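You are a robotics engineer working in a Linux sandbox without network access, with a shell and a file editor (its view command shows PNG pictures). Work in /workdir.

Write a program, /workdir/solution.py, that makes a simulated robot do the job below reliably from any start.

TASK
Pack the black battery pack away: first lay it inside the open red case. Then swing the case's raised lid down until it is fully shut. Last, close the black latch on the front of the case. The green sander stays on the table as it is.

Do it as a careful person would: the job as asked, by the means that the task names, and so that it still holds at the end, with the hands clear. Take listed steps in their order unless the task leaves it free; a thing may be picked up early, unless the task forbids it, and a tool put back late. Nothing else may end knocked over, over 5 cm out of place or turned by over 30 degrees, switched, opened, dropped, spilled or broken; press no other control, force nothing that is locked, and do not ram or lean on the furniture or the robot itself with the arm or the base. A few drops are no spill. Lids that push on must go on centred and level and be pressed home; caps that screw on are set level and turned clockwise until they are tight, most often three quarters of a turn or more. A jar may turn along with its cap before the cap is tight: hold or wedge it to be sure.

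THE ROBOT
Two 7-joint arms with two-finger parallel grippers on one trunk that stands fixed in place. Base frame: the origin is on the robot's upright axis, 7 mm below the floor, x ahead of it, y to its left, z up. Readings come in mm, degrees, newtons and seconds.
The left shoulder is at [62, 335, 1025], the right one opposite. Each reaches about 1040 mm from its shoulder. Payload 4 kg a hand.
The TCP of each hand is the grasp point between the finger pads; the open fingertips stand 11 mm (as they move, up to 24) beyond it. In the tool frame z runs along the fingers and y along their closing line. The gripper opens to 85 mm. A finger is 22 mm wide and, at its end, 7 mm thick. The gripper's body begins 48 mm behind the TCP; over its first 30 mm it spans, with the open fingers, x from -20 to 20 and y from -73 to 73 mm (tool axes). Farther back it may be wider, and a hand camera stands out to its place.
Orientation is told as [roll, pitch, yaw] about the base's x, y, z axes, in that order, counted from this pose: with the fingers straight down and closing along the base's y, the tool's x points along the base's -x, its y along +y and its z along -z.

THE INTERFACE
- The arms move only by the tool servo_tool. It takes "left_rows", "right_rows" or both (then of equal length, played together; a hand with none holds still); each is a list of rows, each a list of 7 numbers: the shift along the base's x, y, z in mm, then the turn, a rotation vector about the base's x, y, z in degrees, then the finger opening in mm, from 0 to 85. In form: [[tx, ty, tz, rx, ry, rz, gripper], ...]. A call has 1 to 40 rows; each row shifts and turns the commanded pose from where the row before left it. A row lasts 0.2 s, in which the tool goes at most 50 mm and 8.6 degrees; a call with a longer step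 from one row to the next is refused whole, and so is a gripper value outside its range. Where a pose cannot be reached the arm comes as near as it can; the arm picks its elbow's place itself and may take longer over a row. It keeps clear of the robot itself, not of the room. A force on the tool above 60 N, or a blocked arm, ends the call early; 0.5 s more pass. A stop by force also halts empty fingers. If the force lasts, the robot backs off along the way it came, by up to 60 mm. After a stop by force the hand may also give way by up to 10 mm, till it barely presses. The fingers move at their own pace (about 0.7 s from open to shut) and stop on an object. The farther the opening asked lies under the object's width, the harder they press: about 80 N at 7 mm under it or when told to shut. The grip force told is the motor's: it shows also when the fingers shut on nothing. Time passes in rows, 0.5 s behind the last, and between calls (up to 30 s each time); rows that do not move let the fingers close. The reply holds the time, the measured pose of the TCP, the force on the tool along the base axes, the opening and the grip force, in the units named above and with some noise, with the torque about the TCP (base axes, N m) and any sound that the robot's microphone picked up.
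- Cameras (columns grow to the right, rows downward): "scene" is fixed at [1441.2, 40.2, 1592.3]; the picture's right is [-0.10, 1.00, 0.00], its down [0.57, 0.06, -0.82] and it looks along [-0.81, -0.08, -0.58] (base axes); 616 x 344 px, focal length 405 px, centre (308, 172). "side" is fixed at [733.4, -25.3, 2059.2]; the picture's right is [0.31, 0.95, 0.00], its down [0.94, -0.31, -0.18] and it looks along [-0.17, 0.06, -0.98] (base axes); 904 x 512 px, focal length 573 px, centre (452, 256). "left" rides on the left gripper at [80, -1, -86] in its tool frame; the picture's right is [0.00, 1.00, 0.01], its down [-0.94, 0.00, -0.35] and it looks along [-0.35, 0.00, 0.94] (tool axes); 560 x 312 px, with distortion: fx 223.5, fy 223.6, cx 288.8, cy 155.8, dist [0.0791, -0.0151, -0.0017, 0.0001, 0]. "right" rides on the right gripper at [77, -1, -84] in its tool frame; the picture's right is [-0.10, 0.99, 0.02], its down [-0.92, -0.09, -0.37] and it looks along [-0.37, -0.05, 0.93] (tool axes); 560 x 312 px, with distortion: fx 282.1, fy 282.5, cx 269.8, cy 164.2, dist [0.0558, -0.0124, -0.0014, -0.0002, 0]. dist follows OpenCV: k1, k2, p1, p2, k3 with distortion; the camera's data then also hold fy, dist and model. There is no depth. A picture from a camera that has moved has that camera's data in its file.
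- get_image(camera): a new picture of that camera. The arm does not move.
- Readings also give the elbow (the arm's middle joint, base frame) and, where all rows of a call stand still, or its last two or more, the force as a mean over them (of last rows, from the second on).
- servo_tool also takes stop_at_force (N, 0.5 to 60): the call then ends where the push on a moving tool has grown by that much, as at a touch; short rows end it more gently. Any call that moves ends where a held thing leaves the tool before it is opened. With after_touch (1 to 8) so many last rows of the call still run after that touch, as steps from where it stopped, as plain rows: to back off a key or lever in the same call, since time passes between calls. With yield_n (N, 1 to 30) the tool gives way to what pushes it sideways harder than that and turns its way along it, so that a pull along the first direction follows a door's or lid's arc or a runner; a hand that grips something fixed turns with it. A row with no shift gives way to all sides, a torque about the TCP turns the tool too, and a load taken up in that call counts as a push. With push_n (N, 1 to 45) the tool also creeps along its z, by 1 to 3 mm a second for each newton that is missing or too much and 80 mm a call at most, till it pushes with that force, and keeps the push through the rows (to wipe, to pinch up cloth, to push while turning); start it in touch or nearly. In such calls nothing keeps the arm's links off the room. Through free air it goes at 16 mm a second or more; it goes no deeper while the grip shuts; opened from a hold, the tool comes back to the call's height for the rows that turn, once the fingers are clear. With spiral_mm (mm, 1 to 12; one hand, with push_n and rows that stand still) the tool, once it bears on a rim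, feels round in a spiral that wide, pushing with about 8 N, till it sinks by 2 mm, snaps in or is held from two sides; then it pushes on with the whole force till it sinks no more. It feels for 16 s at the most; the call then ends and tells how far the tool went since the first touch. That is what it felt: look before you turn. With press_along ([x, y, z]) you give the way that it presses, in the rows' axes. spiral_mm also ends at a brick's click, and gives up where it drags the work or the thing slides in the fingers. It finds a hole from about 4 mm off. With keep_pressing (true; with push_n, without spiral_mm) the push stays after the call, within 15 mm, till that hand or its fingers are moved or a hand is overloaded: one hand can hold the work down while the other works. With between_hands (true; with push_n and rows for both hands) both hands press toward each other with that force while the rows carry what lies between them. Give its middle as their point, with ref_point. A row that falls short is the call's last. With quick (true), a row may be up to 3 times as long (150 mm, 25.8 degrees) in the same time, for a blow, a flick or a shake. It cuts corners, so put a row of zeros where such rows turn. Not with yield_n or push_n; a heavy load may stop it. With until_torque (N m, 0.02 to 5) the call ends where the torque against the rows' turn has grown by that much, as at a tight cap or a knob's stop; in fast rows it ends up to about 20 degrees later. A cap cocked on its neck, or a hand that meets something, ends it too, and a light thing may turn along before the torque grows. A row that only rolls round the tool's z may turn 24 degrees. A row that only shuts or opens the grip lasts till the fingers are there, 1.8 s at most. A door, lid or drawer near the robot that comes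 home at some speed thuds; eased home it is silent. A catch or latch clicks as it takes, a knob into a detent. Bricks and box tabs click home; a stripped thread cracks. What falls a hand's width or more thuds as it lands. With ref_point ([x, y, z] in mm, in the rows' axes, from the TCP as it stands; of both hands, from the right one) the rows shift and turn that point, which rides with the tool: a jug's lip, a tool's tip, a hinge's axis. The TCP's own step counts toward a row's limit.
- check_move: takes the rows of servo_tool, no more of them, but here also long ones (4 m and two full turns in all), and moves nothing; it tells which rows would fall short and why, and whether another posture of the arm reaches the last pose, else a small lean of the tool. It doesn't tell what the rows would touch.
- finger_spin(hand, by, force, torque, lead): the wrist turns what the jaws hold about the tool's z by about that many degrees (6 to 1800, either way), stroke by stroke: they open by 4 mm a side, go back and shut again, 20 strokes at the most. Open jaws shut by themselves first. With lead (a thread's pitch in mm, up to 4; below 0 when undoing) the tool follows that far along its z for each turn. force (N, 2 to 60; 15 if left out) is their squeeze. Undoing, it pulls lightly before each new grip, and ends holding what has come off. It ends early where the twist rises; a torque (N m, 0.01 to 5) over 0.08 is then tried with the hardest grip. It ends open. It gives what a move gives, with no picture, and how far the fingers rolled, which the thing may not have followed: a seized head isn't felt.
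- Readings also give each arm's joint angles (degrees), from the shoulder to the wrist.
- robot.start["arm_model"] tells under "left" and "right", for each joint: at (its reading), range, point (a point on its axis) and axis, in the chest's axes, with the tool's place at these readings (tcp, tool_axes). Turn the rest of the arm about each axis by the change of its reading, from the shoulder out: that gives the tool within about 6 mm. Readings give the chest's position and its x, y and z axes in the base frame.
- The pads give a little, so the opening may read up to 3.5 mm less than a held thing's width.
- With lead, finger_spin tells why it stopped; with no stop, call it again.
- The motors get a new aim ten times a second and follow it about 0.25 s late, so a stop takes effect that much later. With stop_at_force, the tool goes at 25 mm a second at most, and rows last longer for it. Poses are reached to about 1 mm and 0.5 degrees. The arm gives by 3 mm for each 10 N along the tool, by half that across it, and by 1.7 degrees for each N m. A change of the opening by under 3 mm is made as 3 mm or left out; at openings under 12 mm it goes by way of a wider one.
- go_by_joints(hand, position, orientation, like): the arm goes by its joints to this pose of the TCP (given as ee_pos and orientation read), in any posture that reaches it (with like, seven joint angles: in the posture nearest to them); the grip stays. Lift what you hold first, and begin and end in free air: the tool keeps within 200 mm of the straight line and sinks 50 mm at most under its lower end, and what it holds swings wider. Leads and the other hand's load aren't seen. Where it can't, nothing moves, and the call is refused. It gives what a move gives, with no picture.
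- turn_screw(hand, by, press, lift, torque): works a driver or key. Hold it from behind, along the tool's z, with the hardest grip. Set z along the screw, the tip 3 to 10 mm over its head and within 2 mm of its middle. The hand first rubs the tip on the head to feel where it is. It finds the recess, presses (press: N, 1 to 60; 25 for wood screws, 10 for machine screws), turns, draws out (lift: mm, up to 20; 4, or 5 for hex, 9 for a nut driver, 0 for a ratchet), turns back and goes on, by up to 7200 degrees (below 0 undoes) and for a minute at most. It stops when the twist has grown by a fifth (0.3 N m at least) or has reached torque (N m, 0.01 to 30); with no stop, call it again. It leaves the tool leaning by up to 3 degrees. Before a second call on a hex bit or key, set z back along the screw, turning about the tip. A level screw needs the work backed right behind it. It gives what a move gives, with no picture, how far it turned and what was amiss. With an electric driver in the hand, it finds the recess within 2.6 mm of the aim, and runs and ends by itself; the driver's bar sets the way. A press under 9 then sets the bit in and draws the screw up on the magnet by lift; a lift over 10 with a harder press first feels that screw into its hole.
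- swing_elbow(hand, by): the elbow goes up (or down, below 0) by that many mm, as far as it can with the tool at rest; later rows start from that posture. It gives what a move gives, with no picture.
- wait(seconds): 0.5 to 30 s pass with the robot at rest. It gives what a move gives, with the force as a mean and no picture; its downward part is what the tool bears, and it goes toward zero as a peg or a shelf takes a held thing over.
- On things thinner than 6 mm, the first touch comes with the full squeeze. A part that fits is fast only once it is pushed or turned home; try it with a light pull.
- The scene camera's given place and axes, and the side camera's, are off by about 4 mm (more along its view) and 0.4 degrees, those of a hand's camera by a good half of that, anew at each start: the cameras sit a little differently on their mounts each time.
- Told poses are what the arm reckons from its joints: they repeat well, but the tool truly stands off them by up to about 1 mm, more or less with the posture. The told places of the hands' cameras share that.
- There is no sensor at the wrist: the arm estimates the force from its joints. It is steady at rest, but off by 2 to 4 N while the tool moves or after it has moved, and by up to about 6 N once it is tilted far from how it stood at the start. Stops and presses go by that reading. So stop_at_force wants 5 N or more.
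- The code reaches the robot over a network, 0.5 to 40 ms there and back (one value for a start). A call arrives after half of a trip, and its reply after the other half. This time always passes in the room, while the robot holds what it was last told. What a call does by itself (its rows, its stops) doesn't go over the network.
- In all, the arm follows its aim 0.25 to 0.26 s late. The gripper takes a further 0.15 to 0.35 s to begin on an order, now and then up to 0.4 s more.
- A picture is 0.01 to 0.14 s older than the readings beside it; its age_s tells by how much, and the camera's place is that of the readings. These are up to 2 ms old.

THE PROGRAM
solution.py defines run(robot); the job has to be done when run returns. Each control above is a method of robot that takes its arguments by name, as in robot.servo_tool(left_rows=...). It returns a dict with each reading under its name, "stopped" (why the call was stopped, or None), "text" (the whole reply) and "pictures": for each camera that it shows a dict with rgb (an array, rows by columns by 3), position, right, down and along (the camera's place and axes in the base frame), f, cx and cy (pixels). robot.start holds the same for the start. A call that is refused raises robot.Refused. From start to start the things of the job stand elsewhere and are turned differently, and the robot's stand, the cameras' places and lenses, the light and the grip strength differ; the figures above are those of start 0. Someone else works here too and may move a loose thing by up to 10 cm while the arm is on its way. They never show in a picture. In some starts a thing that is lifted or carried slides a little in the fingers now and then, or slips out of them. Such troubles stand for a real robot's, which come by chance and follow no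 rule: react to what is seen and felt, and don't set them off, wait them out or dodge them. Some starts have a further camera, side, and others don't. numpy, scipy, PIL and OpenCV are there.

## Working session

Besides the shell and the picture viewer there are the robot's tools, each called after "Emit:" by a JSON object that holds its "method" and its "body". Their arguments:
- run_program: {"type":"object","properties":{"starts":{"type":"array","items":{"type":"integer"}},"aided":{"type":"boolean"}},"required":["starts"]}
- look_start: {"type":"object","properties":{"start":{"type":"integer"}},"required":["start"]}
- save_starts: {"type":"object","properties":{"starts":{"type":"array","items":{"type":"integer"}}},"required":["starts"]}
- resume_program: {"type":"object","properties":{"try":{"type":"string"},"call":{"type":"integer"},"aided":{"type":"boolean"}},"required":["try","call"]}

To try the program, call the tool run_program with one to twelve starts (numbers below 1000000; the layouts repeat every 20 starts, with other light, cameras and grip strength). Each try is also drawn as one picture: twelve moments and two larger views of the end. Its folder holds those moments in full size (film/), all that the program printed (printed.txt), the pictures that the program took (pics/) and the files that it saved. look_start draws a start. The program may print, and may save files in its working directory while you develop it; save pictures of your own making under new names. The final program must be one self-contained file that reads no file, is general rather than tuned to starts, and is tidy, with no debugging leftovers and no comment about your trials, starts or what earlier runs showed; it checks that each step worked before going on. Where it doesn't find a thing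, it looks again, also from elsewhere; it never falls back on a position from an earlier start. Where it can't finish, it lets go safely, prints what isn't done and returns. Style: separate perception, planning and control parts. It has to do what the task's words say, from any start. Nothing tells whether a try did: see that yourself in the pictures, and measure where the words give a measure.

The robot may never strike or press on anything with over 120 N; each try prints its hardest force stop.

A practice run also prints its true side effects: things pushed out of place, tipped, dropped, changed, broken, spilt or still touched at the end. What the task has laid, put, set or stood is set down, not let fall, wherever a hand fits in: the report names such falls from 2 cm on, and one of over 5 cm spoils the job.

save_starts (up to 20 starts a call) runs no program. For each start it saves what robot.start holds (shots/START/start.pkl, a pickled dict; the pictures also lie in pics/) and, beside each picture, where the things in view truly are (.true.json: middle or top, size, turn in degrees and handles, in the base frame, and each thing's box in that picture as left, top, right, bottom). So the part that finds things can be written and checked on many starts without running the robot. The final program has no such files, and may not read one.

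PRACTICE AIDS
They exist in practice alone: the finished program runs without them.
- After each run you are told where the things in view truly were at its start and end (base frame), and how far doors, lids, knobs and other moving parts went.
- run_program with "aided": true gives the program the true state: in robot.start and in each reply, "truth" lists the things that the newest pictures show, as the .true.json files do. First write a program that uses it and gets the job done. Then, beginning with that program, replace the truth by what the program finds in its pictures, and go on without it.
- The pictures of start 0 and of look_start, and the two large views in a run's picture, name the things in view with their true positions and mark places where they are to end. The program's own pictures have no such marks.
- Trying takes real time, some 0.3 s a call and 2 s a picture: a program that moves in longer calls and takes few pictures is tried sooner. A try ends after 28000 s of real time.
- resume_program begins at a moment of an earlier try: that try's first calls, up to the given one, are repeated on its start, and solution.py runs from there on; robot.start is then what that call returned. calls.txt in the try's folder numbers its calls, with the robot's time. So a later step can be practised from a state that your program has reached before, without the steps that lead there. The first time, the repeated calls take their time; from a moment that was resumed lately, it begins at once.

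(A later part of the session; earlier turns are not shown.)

```bash
cd /workdir && mkdir -p dev && cat > dev/ov.py <<'E'
import pickle,json,numpy as np,cv2,sys
for i in range(20):
    s=pickle.load(open(f'shots/{i}/start.pkl','rb'))
    th={}
    for c in s['pictures']:
        for t in json.load(open(f'shots/{i}/pics/000_{c}.true.json'))['things']:
            t.pop('box',None); th[t['name']]=t
    print(i,list(s['pictures']),s['left_ee_pos'],s['right_ee_pos'],s['chest position'])
    for c,p in s['pictures'].items(): print('    cam',c,p['position'],p['along'],p['f'],p['rgb'].shape)
    for t in th.values(): print('   ',t)
for c in ['scene','side','left','right']:
    ims=[]
    for i in range(20):
        s=pickle.load(open(f'shots/{i}/start.pkl','rb'))
        im=s['pictures'][c]['rgb'] if c in s['pictures'] else np.zeros((344,616,3),np.uint8)
        im=cv2.resize(im,(496,280),interpolation=cv2.INTER_AREA).copy()
        cv2.putText(im,str(i),(5,25),0,0.8,(255,255,0),2)
        ims.append(im)
    M=np.vstack([np.hstack(ims[r*4:r*4+4]) for r in range(5)])
    cv2.imwrite(f'dev/ov_{c}.png',M[:,:,::-1])
E
python3 dev/ov.py; python3 -c "
import cv2,scipy,numpy,PIL;print(cv2.__version__,scipy.__version__,numpy.__version__)"
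```

```text
0 ['scene', 'right', 'left', 'side'] [349.1, 140.6, 1244.5] [354.4, -125.8, 1268.4] [0.0, -0.1, 1024.8]
    cam scene [1441.2   40.2 1592.3] [-0.8132 -0.0802 -0.5765] 404.9 (344, 616, 3)
    cam right [ 278.2 -126.2 1352.6] [ 0.3722 -0.0534 -0.9266] 282.1 (312, 560, 3)
    cam left [ 268.8  140.4 1330.5] [ 0.3555 -0.0027 -0.9347] 223.5 (312, 560, 3)
    cam side [ 733.4  -25.3 2059.2] [-0.1677  0.055  -0.9843] 572.7 (512, 904, 3)
    {'name': 'battery pack', 'centre': [374.0, -107.0, 812.0], 'size': [104.0, 58.0, 50.0], 'yaw': 79.0, 'tilt': 0, 'foot_top_z': [787.0, 837.0]}
    {'name': 'red router bit case', 'top': [866.0, -11.0, 793.0], 'size': [333.0, 250.0], 'yaw': 168.0}
    {'name': 'router bit case lid', 'centre': [822.0, -225.0, 988.0], 'handles': [[819.0, -243.0, 1133.0]], 'moves': 'turns', 'axis': [0.98, -0.2, 0.0], 'pivot': [837.0, -154.0, 856.0], 'now': 105.0, 'shut_open': [0.0, 105.0]}
    {'name': 'router bit case latch', 'centre': [783.0, 181.0, 836.0], 'handles': [[788.0, 203.0, 839.0]], 'moves': 'turns', 'axis': [-0.98, 0.2, 0.0], 'pivot': [780.0, 163.0, 833.0], 'now': 80.0, 'shut_open': [0.0, 80.0]}
1 ['scene', 'right', 'left', 'side'] [328.3, 184.0, 1209.7] [347.3, -145.0, 1204.8] [-0.2, -0.0, 1024.9]
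    cam scene [1283.   877.4 1597.1] [-0.5596 -0.6645 -0.4952] 472.6 (344, 616, 3)
    cam right [ 263.5 -146.9 1290.4] [ 0.4522  0.0505 -0.8905] 269.0 (312, 560, 3)
    cam left [ 250.   183.8 1289.8] [ 0.5044  0.0266 -0.8631] 229.8 (312, 560, 3)
    cam side [ 517.8  174.4 1918.7] [-0.0137 -0.1759 -0.9843] 703.4 (512, 904, 3)
    {'name': 'battery pack', 'centre': [352.0, -104.0, 724.0], 'size': [93.0, 52.0, 45.0], 'yaw': -149.0, 'tilt': 0, 'foot_top_z': [701.0, 746.0]}
    {'name': 'red router bit case', 'top': [802.0, 25.0, 707.0], 'size': [298.0, 224.0], 'yaw': 175.0}
    {'name': 'router bit case lid', 'centre': [785.0, -170.0, 881.0], 'handles': [[784.0, -186.0, 1011.0]], 'moves': 'turns', 'axis': [1.0, -0.08, 0.0], 'pivot': [791.0, -105.0, 763.0], 'now': 105.0, 'shut_open': [0.0, 105.0]}
    {'name': 'router bit case latch', 'centre': [708.0, 187.0, 745.0], 'handles': [[710.0, 207.0, 748.0]], 'moves': 'turns', 'axis': [-1.0, 0.08, 0.0], 'pivot': [707.0, 170.0, 742.0], 'now': 80.0, 'shut_open': [0.0, 80.0]}
2 ['scene', 'right', 'left', 'side'] [332.0, 176.4, 1229.9] [353.4, -128.8, 1230.0] [-0.1, 0.1, 1024.8]
    cam scene [ 640.6  851.4 1599.1] [-0.0475 -0.8176 -0.5738] 467.9 (344, 616, 3)
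    cam right [ 271.2 -134.4 1311.8] [ 0.4346  0.0198 -0.9005] 231.5 (312, 560, 3)
    cam left [ 254.6  178.8 1312.8] [ 0.3829 -0.0311 -0.9233] 258.9 (312, 560, 3)
    cam side [ 814.7 -168.5 2023. ] [-0.2212  0.1226 -0.9675] 476.7 (512, 904, 3)
    {'name': 'battery pack', 'centre': [387.0, -159.0, 800.0], 'size': [103.0, 58.0, 50.0], 'yaw': 3.0, 'tilt': 0, 'foot_top_z': [775.0, 825.0]}
    {'name': 'red router bit case', 'top': [868.0, 29.0, 781.0], 'size': [331.0, 248.0], 'yaw': 173.0}
    {'name': 'router bit case lid', 'centre': [840.0, -185.0, 975.0], 'handles': [[838.0, -204.0, 1119.0]], 'moves': 'turns', 'axis': [0.99, -0.13, 0.0], 'pivot': [849.0, -114.0, 843.0], 'now': 105.0, 'shut_open': [0.0, 105.0]}
    {'name': 'router bit case latch', 'centre': [771.0, 213.0, 824.0], 'handles': [[774.0, 235.0, 827.0]], 'moves': 'turns', 'axis': [-0.99, 0.13, 0.0], 'pivot': [769.0, 195.0, 821.0], 'now': 80.0, 'shut_open': [0.0, 80.0]}
3 ['scene', 'right', 'left', 'side'] [319.9, 197.4, 1253.5] [357.1, -120.8, 1253.6] [0.1, -0.2, 1024.9]
    cam scene [1432.4  286.9 1560.2] [-0.7847 -0.2918 -0.5469] 418.3 (344, 616, 3)
    cam right [ 280.4 -122.7 1334. ] [ 0.3635  0.0296 -0.9312] 234.8 (312, 560, 3)
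    cam left [ 245.3  201.6 1335. ] [ 0.5021 -0.061  -0.8626] 228.7 (312, 560, 3)
    cam side [ 535.4  -44.4 2062.7] [ 0.1367  0.0634 -0.9886] 627.9 (512, 904, 3)
    {'name': 'battery pack', 'centre': [412.0, -126.0, 814.0], 'size': [106.0, 60.0, 51.0], 'yaw': 175.0, 'tilt': 0, 'foot_top_z': [789.0, 840.0]}
    {'name': 'red router bit case', 'top': [867.0, 66.0, 795.0], 'size': [340.0, 255.0], 'yaw': 177.0}
    {'name': 'router bit case lid', 'centre': [854.0, -156.0, 994.0], 'handles': [[853.0, -175.0, 1142.0]], 'moves': 'turns', 'axis': [1.0, -0.06, 0.0], 'pivot': [858.0, -82.0, 859.0], 'now': 105.0, 'shut_open': [0.0, 105.0]}
    {'name': 'router bit case latch', 'centre': [754.0, 249.0, 839.0], 'handles': [[755.0, 271.0, 842.0]], 'moves': 'turns', 'axis': [-1.0, 0.06, 0.0], 'pivot': [753.0, 229.0, 836.0], 'now': 80.0, 'shut_open': [0.0, 80.0]}
4 ['scene', 'right', 'left', 'side'] [429.4, 332.1, 1152.9] [356.3, -120.9, 1152.8] [-0.0, 0.1, 1024.7]
    cam scene [1254.4  255.9 1696.3] [-0.6076 -0.1598 -0.778 ] 346.9 (344, 616, 3)
    cam right [ 277.1 -120.9 1232.7] [ 0.4894 -0.0058 -0.872 ] 279.4 (312, 560, 3)
    cam left [ 355.6  330.3 1233.9] [ 0.408  -0.0563 -0.9112] 269.5 (312, 560, 3)
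    cam side [ 649.3   56.3 1982.8] [-0.0976 -0.0647 -0.9931] 553.1 (512, 904, 3)
    {'name': 'battery pack', 'centre': [392.0, -40.0, 743.0], 'size': [97.0, 54.0, 46.0], 'yaw': 103.0, 'tilt': 0, 'foot_top_z': [720.0, 766.0]}
    {'name': 'red router bit case', 'top': [830.0, 79.0, 725.0], 'size': [310.0, 232.0], 'yaw': 169.0}
    {'name': 'router bit case lid', 'centre': [791.0, -120.0, 906.0], 'handles': [[788.0, -137.0, 1042.0]], 'moves': 'turns', 'axis': [0.98, -0.19, 0.0], 'pivot': [804.0, -54.0, 783.0], 'now': 105.0, 'shut_open': [0.0, 105.0]}
    {'name': 'router bit case latch', 'centre': [751.0, 257.0, 765.0], 'handles': [[755.0, 277.0, 768.0]], 'moves': 'turns', 'axis': [-0.98, 0.19, 0.0], 'pivot': [748.0, 240.0, 762.0], 'now': 80.0, 'shut_open': [0.0, 80.0]}
5 ['scene', 'right', 'left', 'side'] [350.2, 137.9, 1256.3] [353.4, -129.8, 1256.5] [-0.1, 0.1, 1024.7]
    cam scene [1129.5  476.3 1780.8] [-0.465  -0.5041 -0.7278] 415.7 (344, 616, 3)
    cam right [ 273.4 -134.7 1337.5] [ 0.4324 -0.0061 -0.9017] 256.4 (312, 560, 3)
    cam left [ 267.3  138.8 1342.4] [ 0.3477  0.0435 -0.9366] 240.6 (312, 560, 3)
    cam side [ 446.5  268.9 2031.2] [ 0.1131 -0.3458 -0.9315] 703.4 (512, 904, 3)
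    {'name': 'battery pack', 'centre': [382.0, -100.0, 819.0], 'size': [106.0, 59.0, 51.0], 'yaw': -99.0, 'tilt': 0, 'foot_top_z': [793.0, 844.0]}
    {'name': 'red router bit case', 'top': [884.0, -38.0, 800.0], 'size': [339.0, 254.0], 'yaw': 166.0}
    {'name': 'router bit case lid', 'centre': [831.0, -253.0, 997.0], 'handles': [[827.0, -272.0, 1145.0]], 'moves': 'turns', 'axis': [0.97, -0.24, 0.0], 'pivot': [849.0, -182.0, 863.0], 'now': 105.0, 'shut_open': [0.0, 105.0]}
    {'name': 'router bit case latch', 'centre': [807.0, 161.0, 843.0], 'handles': [[813.0, 183.0, 846.0]], 'moves': 'turns', 'axis': [-0.97, 0.24, 0.0], 'pivot': [803.0, 142.0, 840.0], 'now': 80.0, 'shut_open': [0.0, 80.0]}
6 ['scene', 'right', 'left', 'side'] [323.3, 192.4, 1254.1] [365.4, -90.4, 1254.3] [0.1, -0.0, 1024.9]
    cam scene [ 118.1  770.6 1591. ] [ 0.3936 -0.7668 -0.5071] 469.5 (344, 616, 3)
    cam right [ 289.2  -85.4 1336.6] [ 0.4146  0.0055 -0.91  ] 221.0 (312, 560, 3)
    cam left [ 243.2  198.3 1335.9] [ 0.3567 -0.0253 -0.9338] 240.6 (312, 560, 3)
    cam side [ 520.8  143.4 2073.3] [ 0.0417 -0.1325 -0.9903] 703.4 (512, 904, 3)
    {'name': 'battery pack', 'centre': [397.0, -113.0, 817.0], 'size': [106.0, 59.0, 51.0], 'yaw': 6.0, 'tilt': 0, 'foot_top_z': [792.0, 843.0]}
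    {'name': 'red router bit case', 'top': [868.0, 95.0, 798.0], 'size': [338.0, 253.0], 'yaw': 180.0}
    {'name': 'router bit case lid', 'centre': [867.0, -126.0, 996.0], 'handles': [[867.0, -145.0, 1143.0]], 'moves': 'turns', 'axis': [1.0, 0.0, 0.0], 'pivot': [867.0, -53.0, 862.0], 'now': 105.0, 'shut_open': [0.0, 105.0]}
    {'name': 'router bit case latch', 'centre': [747.0, 270.0, 842.0], 'handles': [[747.0, 292.0, 845.0]], 'moves': 'turns', 'axis': [-1.0, 0.0, 0.0], 'pivot': [746.0, 250.0, 839.0], 'now': 80.0, 'shut_open': [0.0, 80.0]}
7 ['scene', 'right', 'left', 'side'] [338.8, 163.5, 1179.0] [344.3, -151.8, 1188.2] [-0.1, -0.0, 1024.9]
    cam scene [ 410.4  679.6 1616.2] [ 0.1278 -0.7423 -0.6577] 472.6 (344, 616, 3)
    cam right [ 264.  -155.3 1273.2] [ 0.405  -0.0463 -0.9131] 249.3 (312, 560, 3)
    cam left [ 255.9  167.9 1261.9] [ 0.5031 -0.0295 -0.8638] 238.3 (312, 560, 3)
    cam side [ 451.2  -13.2 1930.8] [ 0.1076 -0.0345 -0.9936] 519.4 (512, 904, 3)
    {'name': 'battery pack', 'centre': [430.0, -126.0, 745.0], 'size': [97.0, 55.0, 47.0], 'yaw': 174.0, 'tilt': 0, 'foot_top_z': [722.0, 769.0]}
    {'name': 'red router bit case', 'top': [827.0, -14.0, 728.0], 'size': [312.0, 234.0], 'yaw': 170.0}
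    {'name': 'router bit case lid', 'centre': [791.0, -215.0, 910.0], 'handles': [[788.0, -232.0, 1046.0]], 'moves': 'turns', 'axis': [0.98, -0.18, 0.0], 'pivot': [803.0, -149.0, 786.0], 'now': 105.0, 'shut_open': [0.0, 105.0]}
    {'name': 'router bit case latch', 'centre': [745.0, 164.0, 768.0], 'handles': [[749.0, 185.0, 770.0]], 'moves': 'turns', 'axis': [-0.98, 0.18, 0.0], 'pivot': [742.0, 147.0, 765.0], 'now': 80.0, 'shut_open': [0.0, 80.0]}
8 ['scene', 'right', 'left', 'side'] [333.2, 175.9, 1232.4] [342.9, -153.8, 1232.1] [0.0, 0.1, 1024.7]
    cam scene [ 556.8  792.  1602.6] [-0.0443 -0.8235 -0.5655] 469.0 (344, 616, 3)
    cam right [ 265.  -156.9 1318. ] [ 0.4115  0.0363 -0.9107] 261.3 (312, 560, 3)
    cam left [ 249.4  177.  1313.8] [ 0.3986 -0.0059 -0.9171] 276.6 (312, 560, 3)
    cam side [ 623.9   13.1 2057.7] [-0.1276 -0.0876 -0.988 ] 562.9 (512, 904, 3)
    {'name': 'battery pack', 'centre': [333.0, -171.0, 802.0], 'size': [103.0, 58.0, 50.0], 'yaw': 92.0, 'tilt': 0, 'foot_top_z': [777.0, 827.0]}
    {'name': 'red router bit case', 'top': [824.0, -56.0, 784.0], 'size': [331.0, 248.0], 'yaw': 167.0}
    {'name': 'router bit case lid', 'centre': [774.0, -266.0, 977.0], 'handles': [[771.0, -284.0, 1121.0]], 'moves': 'turns', 'axis': [0.97, -0.23, 0.0], 'pivot': [791.0, -197.0, 846.0], 'now': 105.0, 'shut_open': [0.0, 105.0]}
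    {'name': 'router bit case latch', 'centre': [747.0, 137.0, 826.0], 'handles': [[752.0, 159.0, 829.0]], 'moves': 'turns', 'axis': [-0.97, 0.23, 0.0], 'pivot': [742.0, 119.0, 823.0], 'now': 80.0, 'shut_open': [0.0, 80.0]}
    {'name': 'detail sander switch', 'centre': [537.0, -40.0, 845.0], 'handles': [[537.0, -39.0, 849.0]], 'moves': 'turns', 'axis': [0.82, 0.57, 0.0], 'pivot': [538.0, -42.0, 839.0], 'now': -0.0, 'shut_open': [0.0, 36.0]}
9 ['scene', 'right', 'left', 'side'] [329.5, 181.4, 1180.9] [365.4, -88.9, 1152.0] [-0.0, 0.1, 1024.8]
    cam scene [ 712.8  830.1 1509.4] [-0.1186 -0.8132 -0.5697] 470.2 (344, 616, 3)
    cam right [ 287.4  -87.  1237.2] [ 0.396   0.0372 -0.9175] 268.8 (312, 560, 3)
    cam left [ 252.6  185.7 1264.9] [ 0.3959 -0.0251 -0.9179] 212.6 (312, 560, 3)
    cam side [ 477.8  140.5 1958.1] [ 0.0617 -0.1693 -0.9836] 703.4 (512, 904, 3)
    {'name': 'battery pack', 'centre': [404.0, -101.0, 747.0], 'size': [95.0, 53.0, 46.0], 'yaw': -78.0, 'tilt': 0, 'foot_top_z': [724.0, 769.0]}
    {'name': 'red router bit case', 'top': [826.0, 33.0, 729.0], 'size': [305.0, 229.0], 'yaw': 168.0}
    {'name': 'router bit case lid', 'centre': [784.0, -163.0, 908.0], 'handles': [[781.0, -179.0, 1041.0]], 'moves': 'turns', 'axis': [0.98, -0.21, 0.0], 'pivot': [798.0, -98.0, 787.0], 'now': 105.0, 'shut_open': [0.0, 105.0]}
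    {'name': 'router bit case latch', 'centre': [751.0, 210.0, 769.0], 'handles': [[755.0, 230.0, 771.0]], 'moves': 'turns', 'axis': [-0.98, 0.21, 0.0], 'pivot': [748.0, 193.0, 766.0], 'now': 80.0, 'shut_open': [0.0, 80.0]}
    {'name': 'detail sander switch', 'centre': [563.0, 33.0, 786.0], 'handles': [[562.0, 34.0, 790.0]], 'moves': 'turns', 'axis': [0.73, 0.69, 0.0], 'pivot': [564.0, 32.0, 781.0], 'now': -0.0, 'shut_open': [0.0, 36.0]}
    {'name': 'detail sander', 'centre': [536.0, 5.0, 752.0], 'size': [70.0, 57.0, 218.0], 'yaw': -47.0, 'tilt': 90, 'foot_top_z': [724.0, 781.0]}
10 ['scene', 'right', 'left', 'side'] [325.1, 189.2, 1190.3] [356.9, -117.7, 1146.5] [0.1, 0.1, 1024.7]
    cam scene [ 880.6  704.1 1632.1] [-0.2808 -0.6612 -0.6957] 443.5 (344, 616, 3)
    cam right [ 276.7 -113.3 1231.1] [ 0.4641  0.0693 -0.883 ] 238.0 (312, 560, 3)
    cam left [ 245.8  186.2 1270.2] [ 0.4945 -0.0122 -0.8691] 264.8 (312, 560, 3)
    cam side [ 682.6   46.2 1953.3] [-0.1345 -0.0714 -0.9883] 530.9 (512, 904, 3)
    {'name': 'battery pack', 'centre': [399.0, -69.0, 741.0], 'size': [95.0, 53.0, 46.0], 'yaw': -71.0, 'tilt': 0, 'foot_top_z': [718.0, 764.0]}
    {'name': 'red router bit case', 'top': [843.0, 49.0, 724.0], 'size': [305.0, 229.0], 'yaw': 169.0}
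    {'name': 'router bit case lid', 'centre': [805.0, -147.0, 902.0], 'handles': [[802.0, -164.0, 1035.0]], 'moves': 'turns', 'axis': [0.98, -0.19, 0.0], 'pivot': [818.0, -82.0, 781.0], 'now': 105.0, 'shut_open': [0.0, 105.0]}
    {'name': 'router bit case latch', 'centre': [764.0, 224.0, 763.0], 'handles': [[768.0, 244.0, 766.0]], 'moves': 'turns', 'axis': [-0.98, 0.19, 0.0], 'pivot': [761.0, 207.0, 760.0], 'now': 80.0, 'shut_open': [0.0, 80.0]}
11 ['scene', 'right', 'left', 'side'] [389.9, 243.5, 1155.8] [354.2, -126.0, 1153.4] [-0.1, 0.0, 1024.9]
    cam scene [ 652.3  771.9 1590.4] [-0.1349 -0.7459 -0.6522] 472.6 (344, 616, 3)
    cam right [ 275.1 -123.  1236.9] [ 0.3497  0.0187 -0.9367] 268.0 (312, 560, 3)
    cam left [ 307.   239.2 1241.8] [ 0.4371  0.0114 -0.8993] 224.1 (312, 560, 3)
    cam side [ 724.7   99.9 1928.2] [-0.177  -0.1633 -0.9706] 599.4 (512, 904, 3)
    {'name': 'battery pack', 'centre': [341.0, -82.0, 733.0], 'size': [94.0, 52.0, 45.0], 'yaw': 116.0, 'tilt': 0, 'foot_top_z': [711.0, 755.0]}
    {'name': 'red router bit case', 'top': [794.0, 16.0, 716.0], 'size': [299.0, 225.0], 'yaw': 171.0}
    {'name': 'router bit case lid', 'centre': [763.0, -177.0, 891.0], 'handles': [[761.0, -193.0, 1022.0]], 'moves': 'turns', 'axis': [0.99, -0.16, 0.0], 'pivot': [774.0, -113.0, 772.0], 'now': 105.0, 'shut_open': [0.0, 105.0]}
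    {'name': 'router bit case latch', 'centre': [712.0, 186.0, 755.0], 'handles': [[715.0, 206.0, 757.0]], 'moves': 'turns', 'axis': [-0.99, 0.16, 0.0], 'pivot': [709.0, 169.0, 752.0], 'now': 80.0, 'shut_open': [0.0, 80.0]}
12 ['scene', 'right', 'left', 'side'] [410.1, 208.7, 1152.1] [339.6, -163.4, 1182.1] [0.0, -0.1, 1024.7]
    cam scene [ 858.7  757.  2029. ] [-0.1832 -0.5906 -0.7859] 472.6 (344, 616, 3)
    cam right [ 259.4 -161.3 1265.6] [ 0.4953  0.0476 -0.8674] 266.1 (312, 560, 3)
    cam left [ 334.6  211.5 1232.9] [ 0.4552 -0.0641 -0.8882] 256.0 (312, 560, 3)
    cam side [ 635.5  148.6 1957. ] [-0.0901 -0.1908 -0.9775] 703.4 (512, 904, 3)
    {'name': 'battery pack', 'centre': [342.0, -136.0, 748.0], 'size': [95.0, 53.0, 46.0], 'yaw': -110.0, 'tilt': 0, 'foot_top_z': [725.0, 770.0]}
    {'name': 'red router bit case', 'top': [794.0, -32.0, 730.0], 'size': [305.0, 229.0], 'yaw': 166.0}
    {'name': 'router bit case lid', 'centre': [745.0, -226.0, 909.0], 'handles': [[741.0, -242.0, 1042.0]], 'moves': 'turns', 'axis': [0.97, -0.24, 0.0], 'pivot': [761.0, -162.0, 788.0], 'now': 105.0, 'shut_open': [0.0, 105.0]}
    {'name': 'router bit case latch', 'centre': [726.0, 147.0, 770.0], 'handles': [[731.0, 167.0, 772.0]], 'moves': 'turns', 'axis': [-0.97, 0.24, 0.0], 'pivot': [721.0, 130.0, 767.0], 'now': 80.0, 'shut_open': [0.0, 80.0]}
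    {'name': 'detail sander switch', 'centre': [520.0, -8.0, 787.0], 'handles': [[520.0, -7.0, 791.0]], 'moves': 'turns', 'axis': [0.8, 0.59, 0.0], 'pivot': [521.0, -9.0, 782.0], 'now': -0.0, 'shut_open': [0.0, 36.0]}
13 ['scene', 'right', 'left', 'side'] [363.4, 96.5, 1144.5] [337.8, -165.7, 1178.3] [-0.0, 0.1, 1024.8]
    cam scene [1277.1  -87.8 1577.8] [-0.7102 -0.0329 -0.7033] 345.9 (344, 616, 3)
    cam right [ 261.4 -166.8 1260.8] [ 0.3767  0.0179 -0.9262] 267.9 (312, 560, 3)
    cam left [ 282.4  102.5 1224.5] [ 0.437  -0.0086 -0.8995] 263.5 (312, 560, 3)
    cam side [ 666.2  -97.  1946.4] [-0.188  -0.0126 -0.9821] 519.5 (512, 904, 3)
    {'name': 'battery pack', 'centre': [318.0, -147.0, 738.0], 'size': [96.0, 54.0, 46.0], 'yaw': -78.0, 'tilt': 0, 'foot_top_z': [715.0, 761.0]}
    {'name': 'red router bit case', 'top': [750.0, -122.0, 721.0], 'size': [307.0, 230.0], 'yaw': 157.0}
    {'name': 'router bit case lid', 'centre': [672.0, -307.0, 900.0], 'handles': [[666.0, -323.0, 1034.0]], 'moves': 'turns', 'axis': [0.92, -0.39, 0.0], 'pivot': [698.0, -246.0, 778.0], 'now': 105.0, 'shut_open': [0.0, 105.0]}
    {'name': 'router bit case latch', 'centre': [710.0, 66.0, 760.0], 'handles': [[718.0, 85.0, 763.0]], 'moves': 'turns', 'axis': [-0.92, 0.39, 0.0], 'pivot': [703.0, 50.0, 757.0], 'now': 80.0, 'shut_open': [0.0, 80.0]}
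    {'name': 'detail sander switch', 'centre': [496.0, -65.0, 778.0], 'handles': [[495.0, -65.0, 781.0]], 'moves': 'turns', 'axis': [0.85, 0.52, 0.0], 'pivot': [497.0, -67.0, 773.0], 'now': -0.0, 'shut_open': [0.0, 36.0]}
14 ['scene', 'right', 'left', 'side'] [412.0, 202.7, 1169.8] [340.7, -160.7, 1220.0] [0.0, 0.0, 1024.8]
    cam scene [1158.7  546.3 1554.4] [-0.5472 -0.5961 -0.5875] 407.8 (344, 616, 3)
    cam right [ 264.5 -157.4 1300.9] [ 0.3727  0.0397 -0.9271] 237.4 (312, 560, 3)
    cam left [ 332.3  197.8 1253. ] [ 0.4881  0.0111 -0.8727] 224.6 (312, 560, 3)
    cam side [ 834.6 -196.2 1935.1] [-0.2212  0.1409 -0.965 ] 517.4 (512, 904, 3)
    {'name': 'battery pack', 'centre': [383.0, -112.0, 759.0], 'size': [97.0, 54.0, 47.0], 'yaw': 62.0, 'tilt': 0, 'foot_top_z': [736.0, 782.0]}
    {'name': 'red router bit case', 'top': [841.0, -30.0, 742.0], 'size': [310.0, 233.0], 'yaw': 167.0}
    {'name': 'router bit case lid', 'centre': [796.0, -228.0, 923.0], 'handles': [[792.0, -245.0, 1058.0]], 'moves': 'turns', 'axis': [0.98, -0.22, 0.0], 'pivot': [811.0, -162.0, 800.0], 'now': 105.0, 'shut_open': [0.0, 105.0]}
    {'name': 'router bit case latch', 'centre': [767.0, 151.0, 782.0], 'handles': [[771.0, 171.0, 784.0]], 'moves': 'turns', 'axis': [-0.98, 0.22, 0.0], 'pivot': [763.0, 134.0, 779.0], 'now': 80.0, 'shut_open': [0.0, 80.0]}
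15 ['scene', 'right', 'left', 'side'] [320.4, 196.6, 1233.5] [368.1, -77.1, 1234.1] [-0.1, -0.1, 1024.8]
    cam scene [ 697.2  753.7 1744. ] [-0.1131 -0.6812 -0.7233] 472.6 (344, 616, 3)
    cam right [ 286.9  -76.2 1316. ] [ 0.493   0.0439 -0.8688] 216.1 (312, 560, 3)
    cam left [ 243.   191.1 1316.7] [ 0.478  -0.0578 -0.8765] 255.4 (312, 560, 3)
    cam side [ 865.9  107.9 2021.8] [-0.2333 -0.0758 -0.9694] 571.3 (512, 904, 3)
    {'name': 'battery pack', 'centre': [401.0, -116.0, 805.0], 'size': [103.0, 58.0, 49.0], 'yaw': -37.0, 'tilt': 0, 'foot_top_z': [780.0, 829.0]}
    {'name': 'red router bit case', 'top': [848.0, 48.0, 786.0], 'size': [330.0, 247.0], 'yaw': 167.0}
    {'name': 'router bit case lid', 'centre': [799.0, -162.0, 979.0], 'handles': [[795.0, -179.0, 1123.0]], 'moves': 'turns', 'axis': [0.97, -0.23, 0.0], 'pivot': [815.0, -92.0, 848.0], 'now': 105.0, 'shut_open': [0.0, 105.0]}
    {'name': 'router bit case latch', 'centre': [771.0, 241.0, 829.0], 'handles': [[776.0, 262.0, 832.0]], 'moves': 'turns', 'axis': [-0.97, 0.23, 0.0], 'pivot': [766.0, 223.0, 825.0], 'now': 80.0, 'shut_open': [0.0, 80.0]}
    {'name': 'detail sander switch', 'centre': [563.0, 43.0, 848.0], 'handles': [[563.0, 44.0, 851.0]], 'moves': 'turns', 'axis': [0.74, 0.67, 0.0], 'pivot': [565.0, 42.0, 842.0], 'now': -0.0, 'shut_open': [0.0, 36.0]}
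16 ['scene', 'right', 'left', 'side'] [394.6, 236.5, 1180.8] [348.6, -141.8, 1161.0] [0.0, 0.4, 1024.7]
    cam scene [1206.4  215.2 1652.6] [-0.6224 -0.2012 -0.7564] 355.4 (344, 616, 3)
    cam right [ 271.4 -146.3 1244.3] [ 0.3621 -0.0489 -0.9309] 238.9 (312, 560, 3)
    cam left [ 310.3  240.9 1266.8] [ 0.4363  0.0102 -0.8998] 249.9 (312, 560, 3)
    cam side [ 559.6  347.3 1880.9] [-0.0382 -0.3406 -0.9394] 703.4 (512, 904, 3)
    {'name': 'battery pack', 'centre': [374.0, -135.0, 723.0], 'size': [93.0, 52.0, 45.0], 'yaw': 83.0, 'tilt': 0, 'foot_top_z': [701.0, 745.0]}
    {'name': 'red router bit case', 'top': [795.0, -13.0, 706.0], 'size': [297.0, 223.0], 'yaw': 165.0}
    {'name': 'router bit case lid', 'centre': [744.0, -201.0, 880.0], 'handles': [[740.0, -216.0, 1010.0]], 'moves': 'turns', 'axis': [0.97, -0.26, 0.0], 'pivot': [761.0, -138.0, 762.0], 'now': 105.0, 'shut_open': [0.0, 105.0]}
    {'name': 'router bit case latch', 'centre': [732.0, 163.0, 745.0], 'handles': [[737.0, 182.0, 747.0]], 'moves': 'turns', 'axis': [-0.97, 0.26, 0.0], 'pivot': [727.0, 147.0, 742.0], 'now': 80.0, 'shut_open': [0.0, 80.0]}
17 ['scene', 'right', 'left', 'side'] [317.4, 202.1, 1262.3] [351.6, -134.0, 1263.0] [0.0, -0.1, 1024.8]
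    cam scene [1163.4  252.2 1889.1] [-0.4932 -0.2447 -0.8348] 345.9 (344, 616, 3)
    cam right [ 276.5 -132.1 1343.8] [ 0.4881 -0.0314 -0.8722] 262.0 (312, 560, 3)
    cam left [ 233.4  201.  1346.8] [ 0.4914  0.0521 -0.8693] 234.0 (312, 560, 3)
    cam side [ 558.   165.1 2065.5] [ 0.0383 -0.1965 -0.9798] 703.4 (512, 904, 3)
    {'name': 'battery pack', 'centre': [434.0, -143.0, 824.0], 'size': [106.0, 60.0, 51.0], 'yaw': 89.0, 'tilt': 0, 'foot_top_z': [798.0, 849.0]}
    {'name': 'red router bit case', 'top': [901.0, 26.0, 804.0], 'size': [340.0, 255.0], 'yaw': 176.0}
    {'name': 'router bit case lid', 'centre': [887.0, -196.0, 1003.0], 'handles': [[886.0, -215.0, 1152.0]], 'moves': 'turns', 'axis': [1.0, -0.06, 0.0], 'pivot': [892.0, -123.0, 868.0], 'now': 105.0, 'shut_open': [0.0, 105.0]}
    {'name': 'router bit case latch', 'centre': [789.0, 209.0, 848.0], 'handles': [[791.0, 231.0, 851.0]], 'moves': 'turns', 'axis': [-1.0, 0.06, 0.0], 'pivot': [788.0, 189.0, 845.0], 'now': 80.0, 'shut_open': [0.0, 80.0]}
18 ['scene', 'right', 'left', 'side'] [348.7, 140.9, 1236.5] [356.6, -118.2, 1210.6] [0.1, -0.1, 1024.8]
    cam scene [1010.1  334.4 1832.9] [-0.4198 -0.358  -0.8341] 415.9 (344, 616, 3)
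    cam right [ 278.9 -117.5 1295. ] [ 0.3939  0.0443 -0.9181] 226.2 (312, 560, 3)
    cam left [ 268.1  145.2 1317.6] [ 0.4979 -0.018  -0.8671] 273.3 (312, 560, 3)
    cam side [ 607.6 -152.6 2008.2] [ 0.0117  0.1411 -0.9899] 703.4 (512, 904, 3)
    {'name': 'battery pack', 'centre': [362.0, -121.0, 783.0], 'size': [102.0, 57.0, 49.0], 'yaw': 102.0, 'tilt': 0, 'foot_top_z': [759.0, 808.0]}
    {'name': 'red router bit case', 'top': [815.0, -14.0, 765.0], 'size': [328.0, 246.0], 'yaw': 171.0}
    {'name': 'router bit case lid', 'centre': [782.0, -226.0, 956.0], 'handles': [[780.0, -244.0, 1099.0]], 'moves': 'turns', 'axis': [0.99, -0.15, 0.0], 'pivot': [793.0, -155.0, 826.0], 'now': 105.0, 'shut_open': [0.0, 105.0]}
    {'name': 'router bit case latch', 'centre': [724.0, 172.0, 807.0], 'handles': [[728.0, 193.0, 810.0]], 'moves': 'turns', 'axis': [-0.99, 0.15, 0.0], 'pivot': [721.0, 153.0, 804.0], 'now': 80.0, 'shut_open': [0.0, 80.0]}
    {'name': 'detail sander switch', 'centre': [536.0, 19.0, 826.0], 'handles': [[536.0, 20.0, 829.0]], 'moves': 'turns', 'axis': [0.82, 0.58, 0.0], 'pivot': [537.0, 17.0, 820.0], 'now': -0.0, 'shut_open': [0.0, 36.0]}
19 ['scene', 'right', 'left', 'side'] [397.2, 230.5, 1157.2] [358.5, -115.2, 1157.3] [0.0, 0.0, 1024.7]
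    cam scene [1257.8  155.1 1594.4] [-0.6753 -0.1278 -0.7264] 349.2 (344, 616, 3)
    cam right [ 277.1 -113.6 1240.9] [ 0.4657 -0.0593 -0.883 ] 223.9 (312, 560, 3)
    cam left [ 312.1  230.4 1243.6] [ 4.681e-01  4.000e-04 -8.837e-01] 255.4 (312, 560, 3)
    cam side [ 590.7   54.4 1953.7] [-0.0986 -0.0808 -0.9918] 553.3 (512, 904, 3)
    {'name': 'battery pack', 'centre': [351.0, -79.0, 746.0], 'size': [97.0, 55.0, 47.0], 'yaw': 93.0, 'tilt': 0, 'foot_top_z': [723.0, 770.0]}
    {'name': 'red router bit case', 'top': [766.0, 73.0, 729.0], 'size': [312.0, 234.0], 'yaw': 177.0}
    {'name': 'router bit case lid', 'centre': [756.0, -130.0, 911.0], 'handles': [[756.0, -147.0, 1047.0]], 'moves': 'turns', 'axis': [1.0, -0.05, 0.0], 'pivot': [760.0, -63.0, 787.0], 'now': 105.0, 'shut_open': [0.0, 105.0]}
    {'name': 'router bit case latch', 'centre': [661.0, 239.0, 769.0], 'handles': [[662.0, 260.0, 772.0]], 'moves': 'turns', 'axis': [-1.0, 0.05, 0.0], 'pivot': [660.0, 222.0, 766.0], 'now': 80.0, 'shut_open': [0.0, 80.0]}
    {'name': 'detail sander switch', 'centre': [499.0, 76.0, 787.0], 'handles': [[499.0, 77.0, 790.0]], 'moves': 'turns', 'axis': [0.75, 0.66, 0.0], 'pivot': [500.0, 75.0, 781.0], 'now': -0.0, 'shut_open': [0.0, 36.0]}
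    {'name': 'detail sander pad', 'centre': [561.0, 129.0, 764.0], 'moves': 'turns', 'axis': [-0.75, -0.66, 0.0], 'pivot': [561.0, 128.0, 764.0], 'now': -2.6, 'shut_open': [0.0, 360.0]}
4.12.0 1.16.1 2.3.5
```

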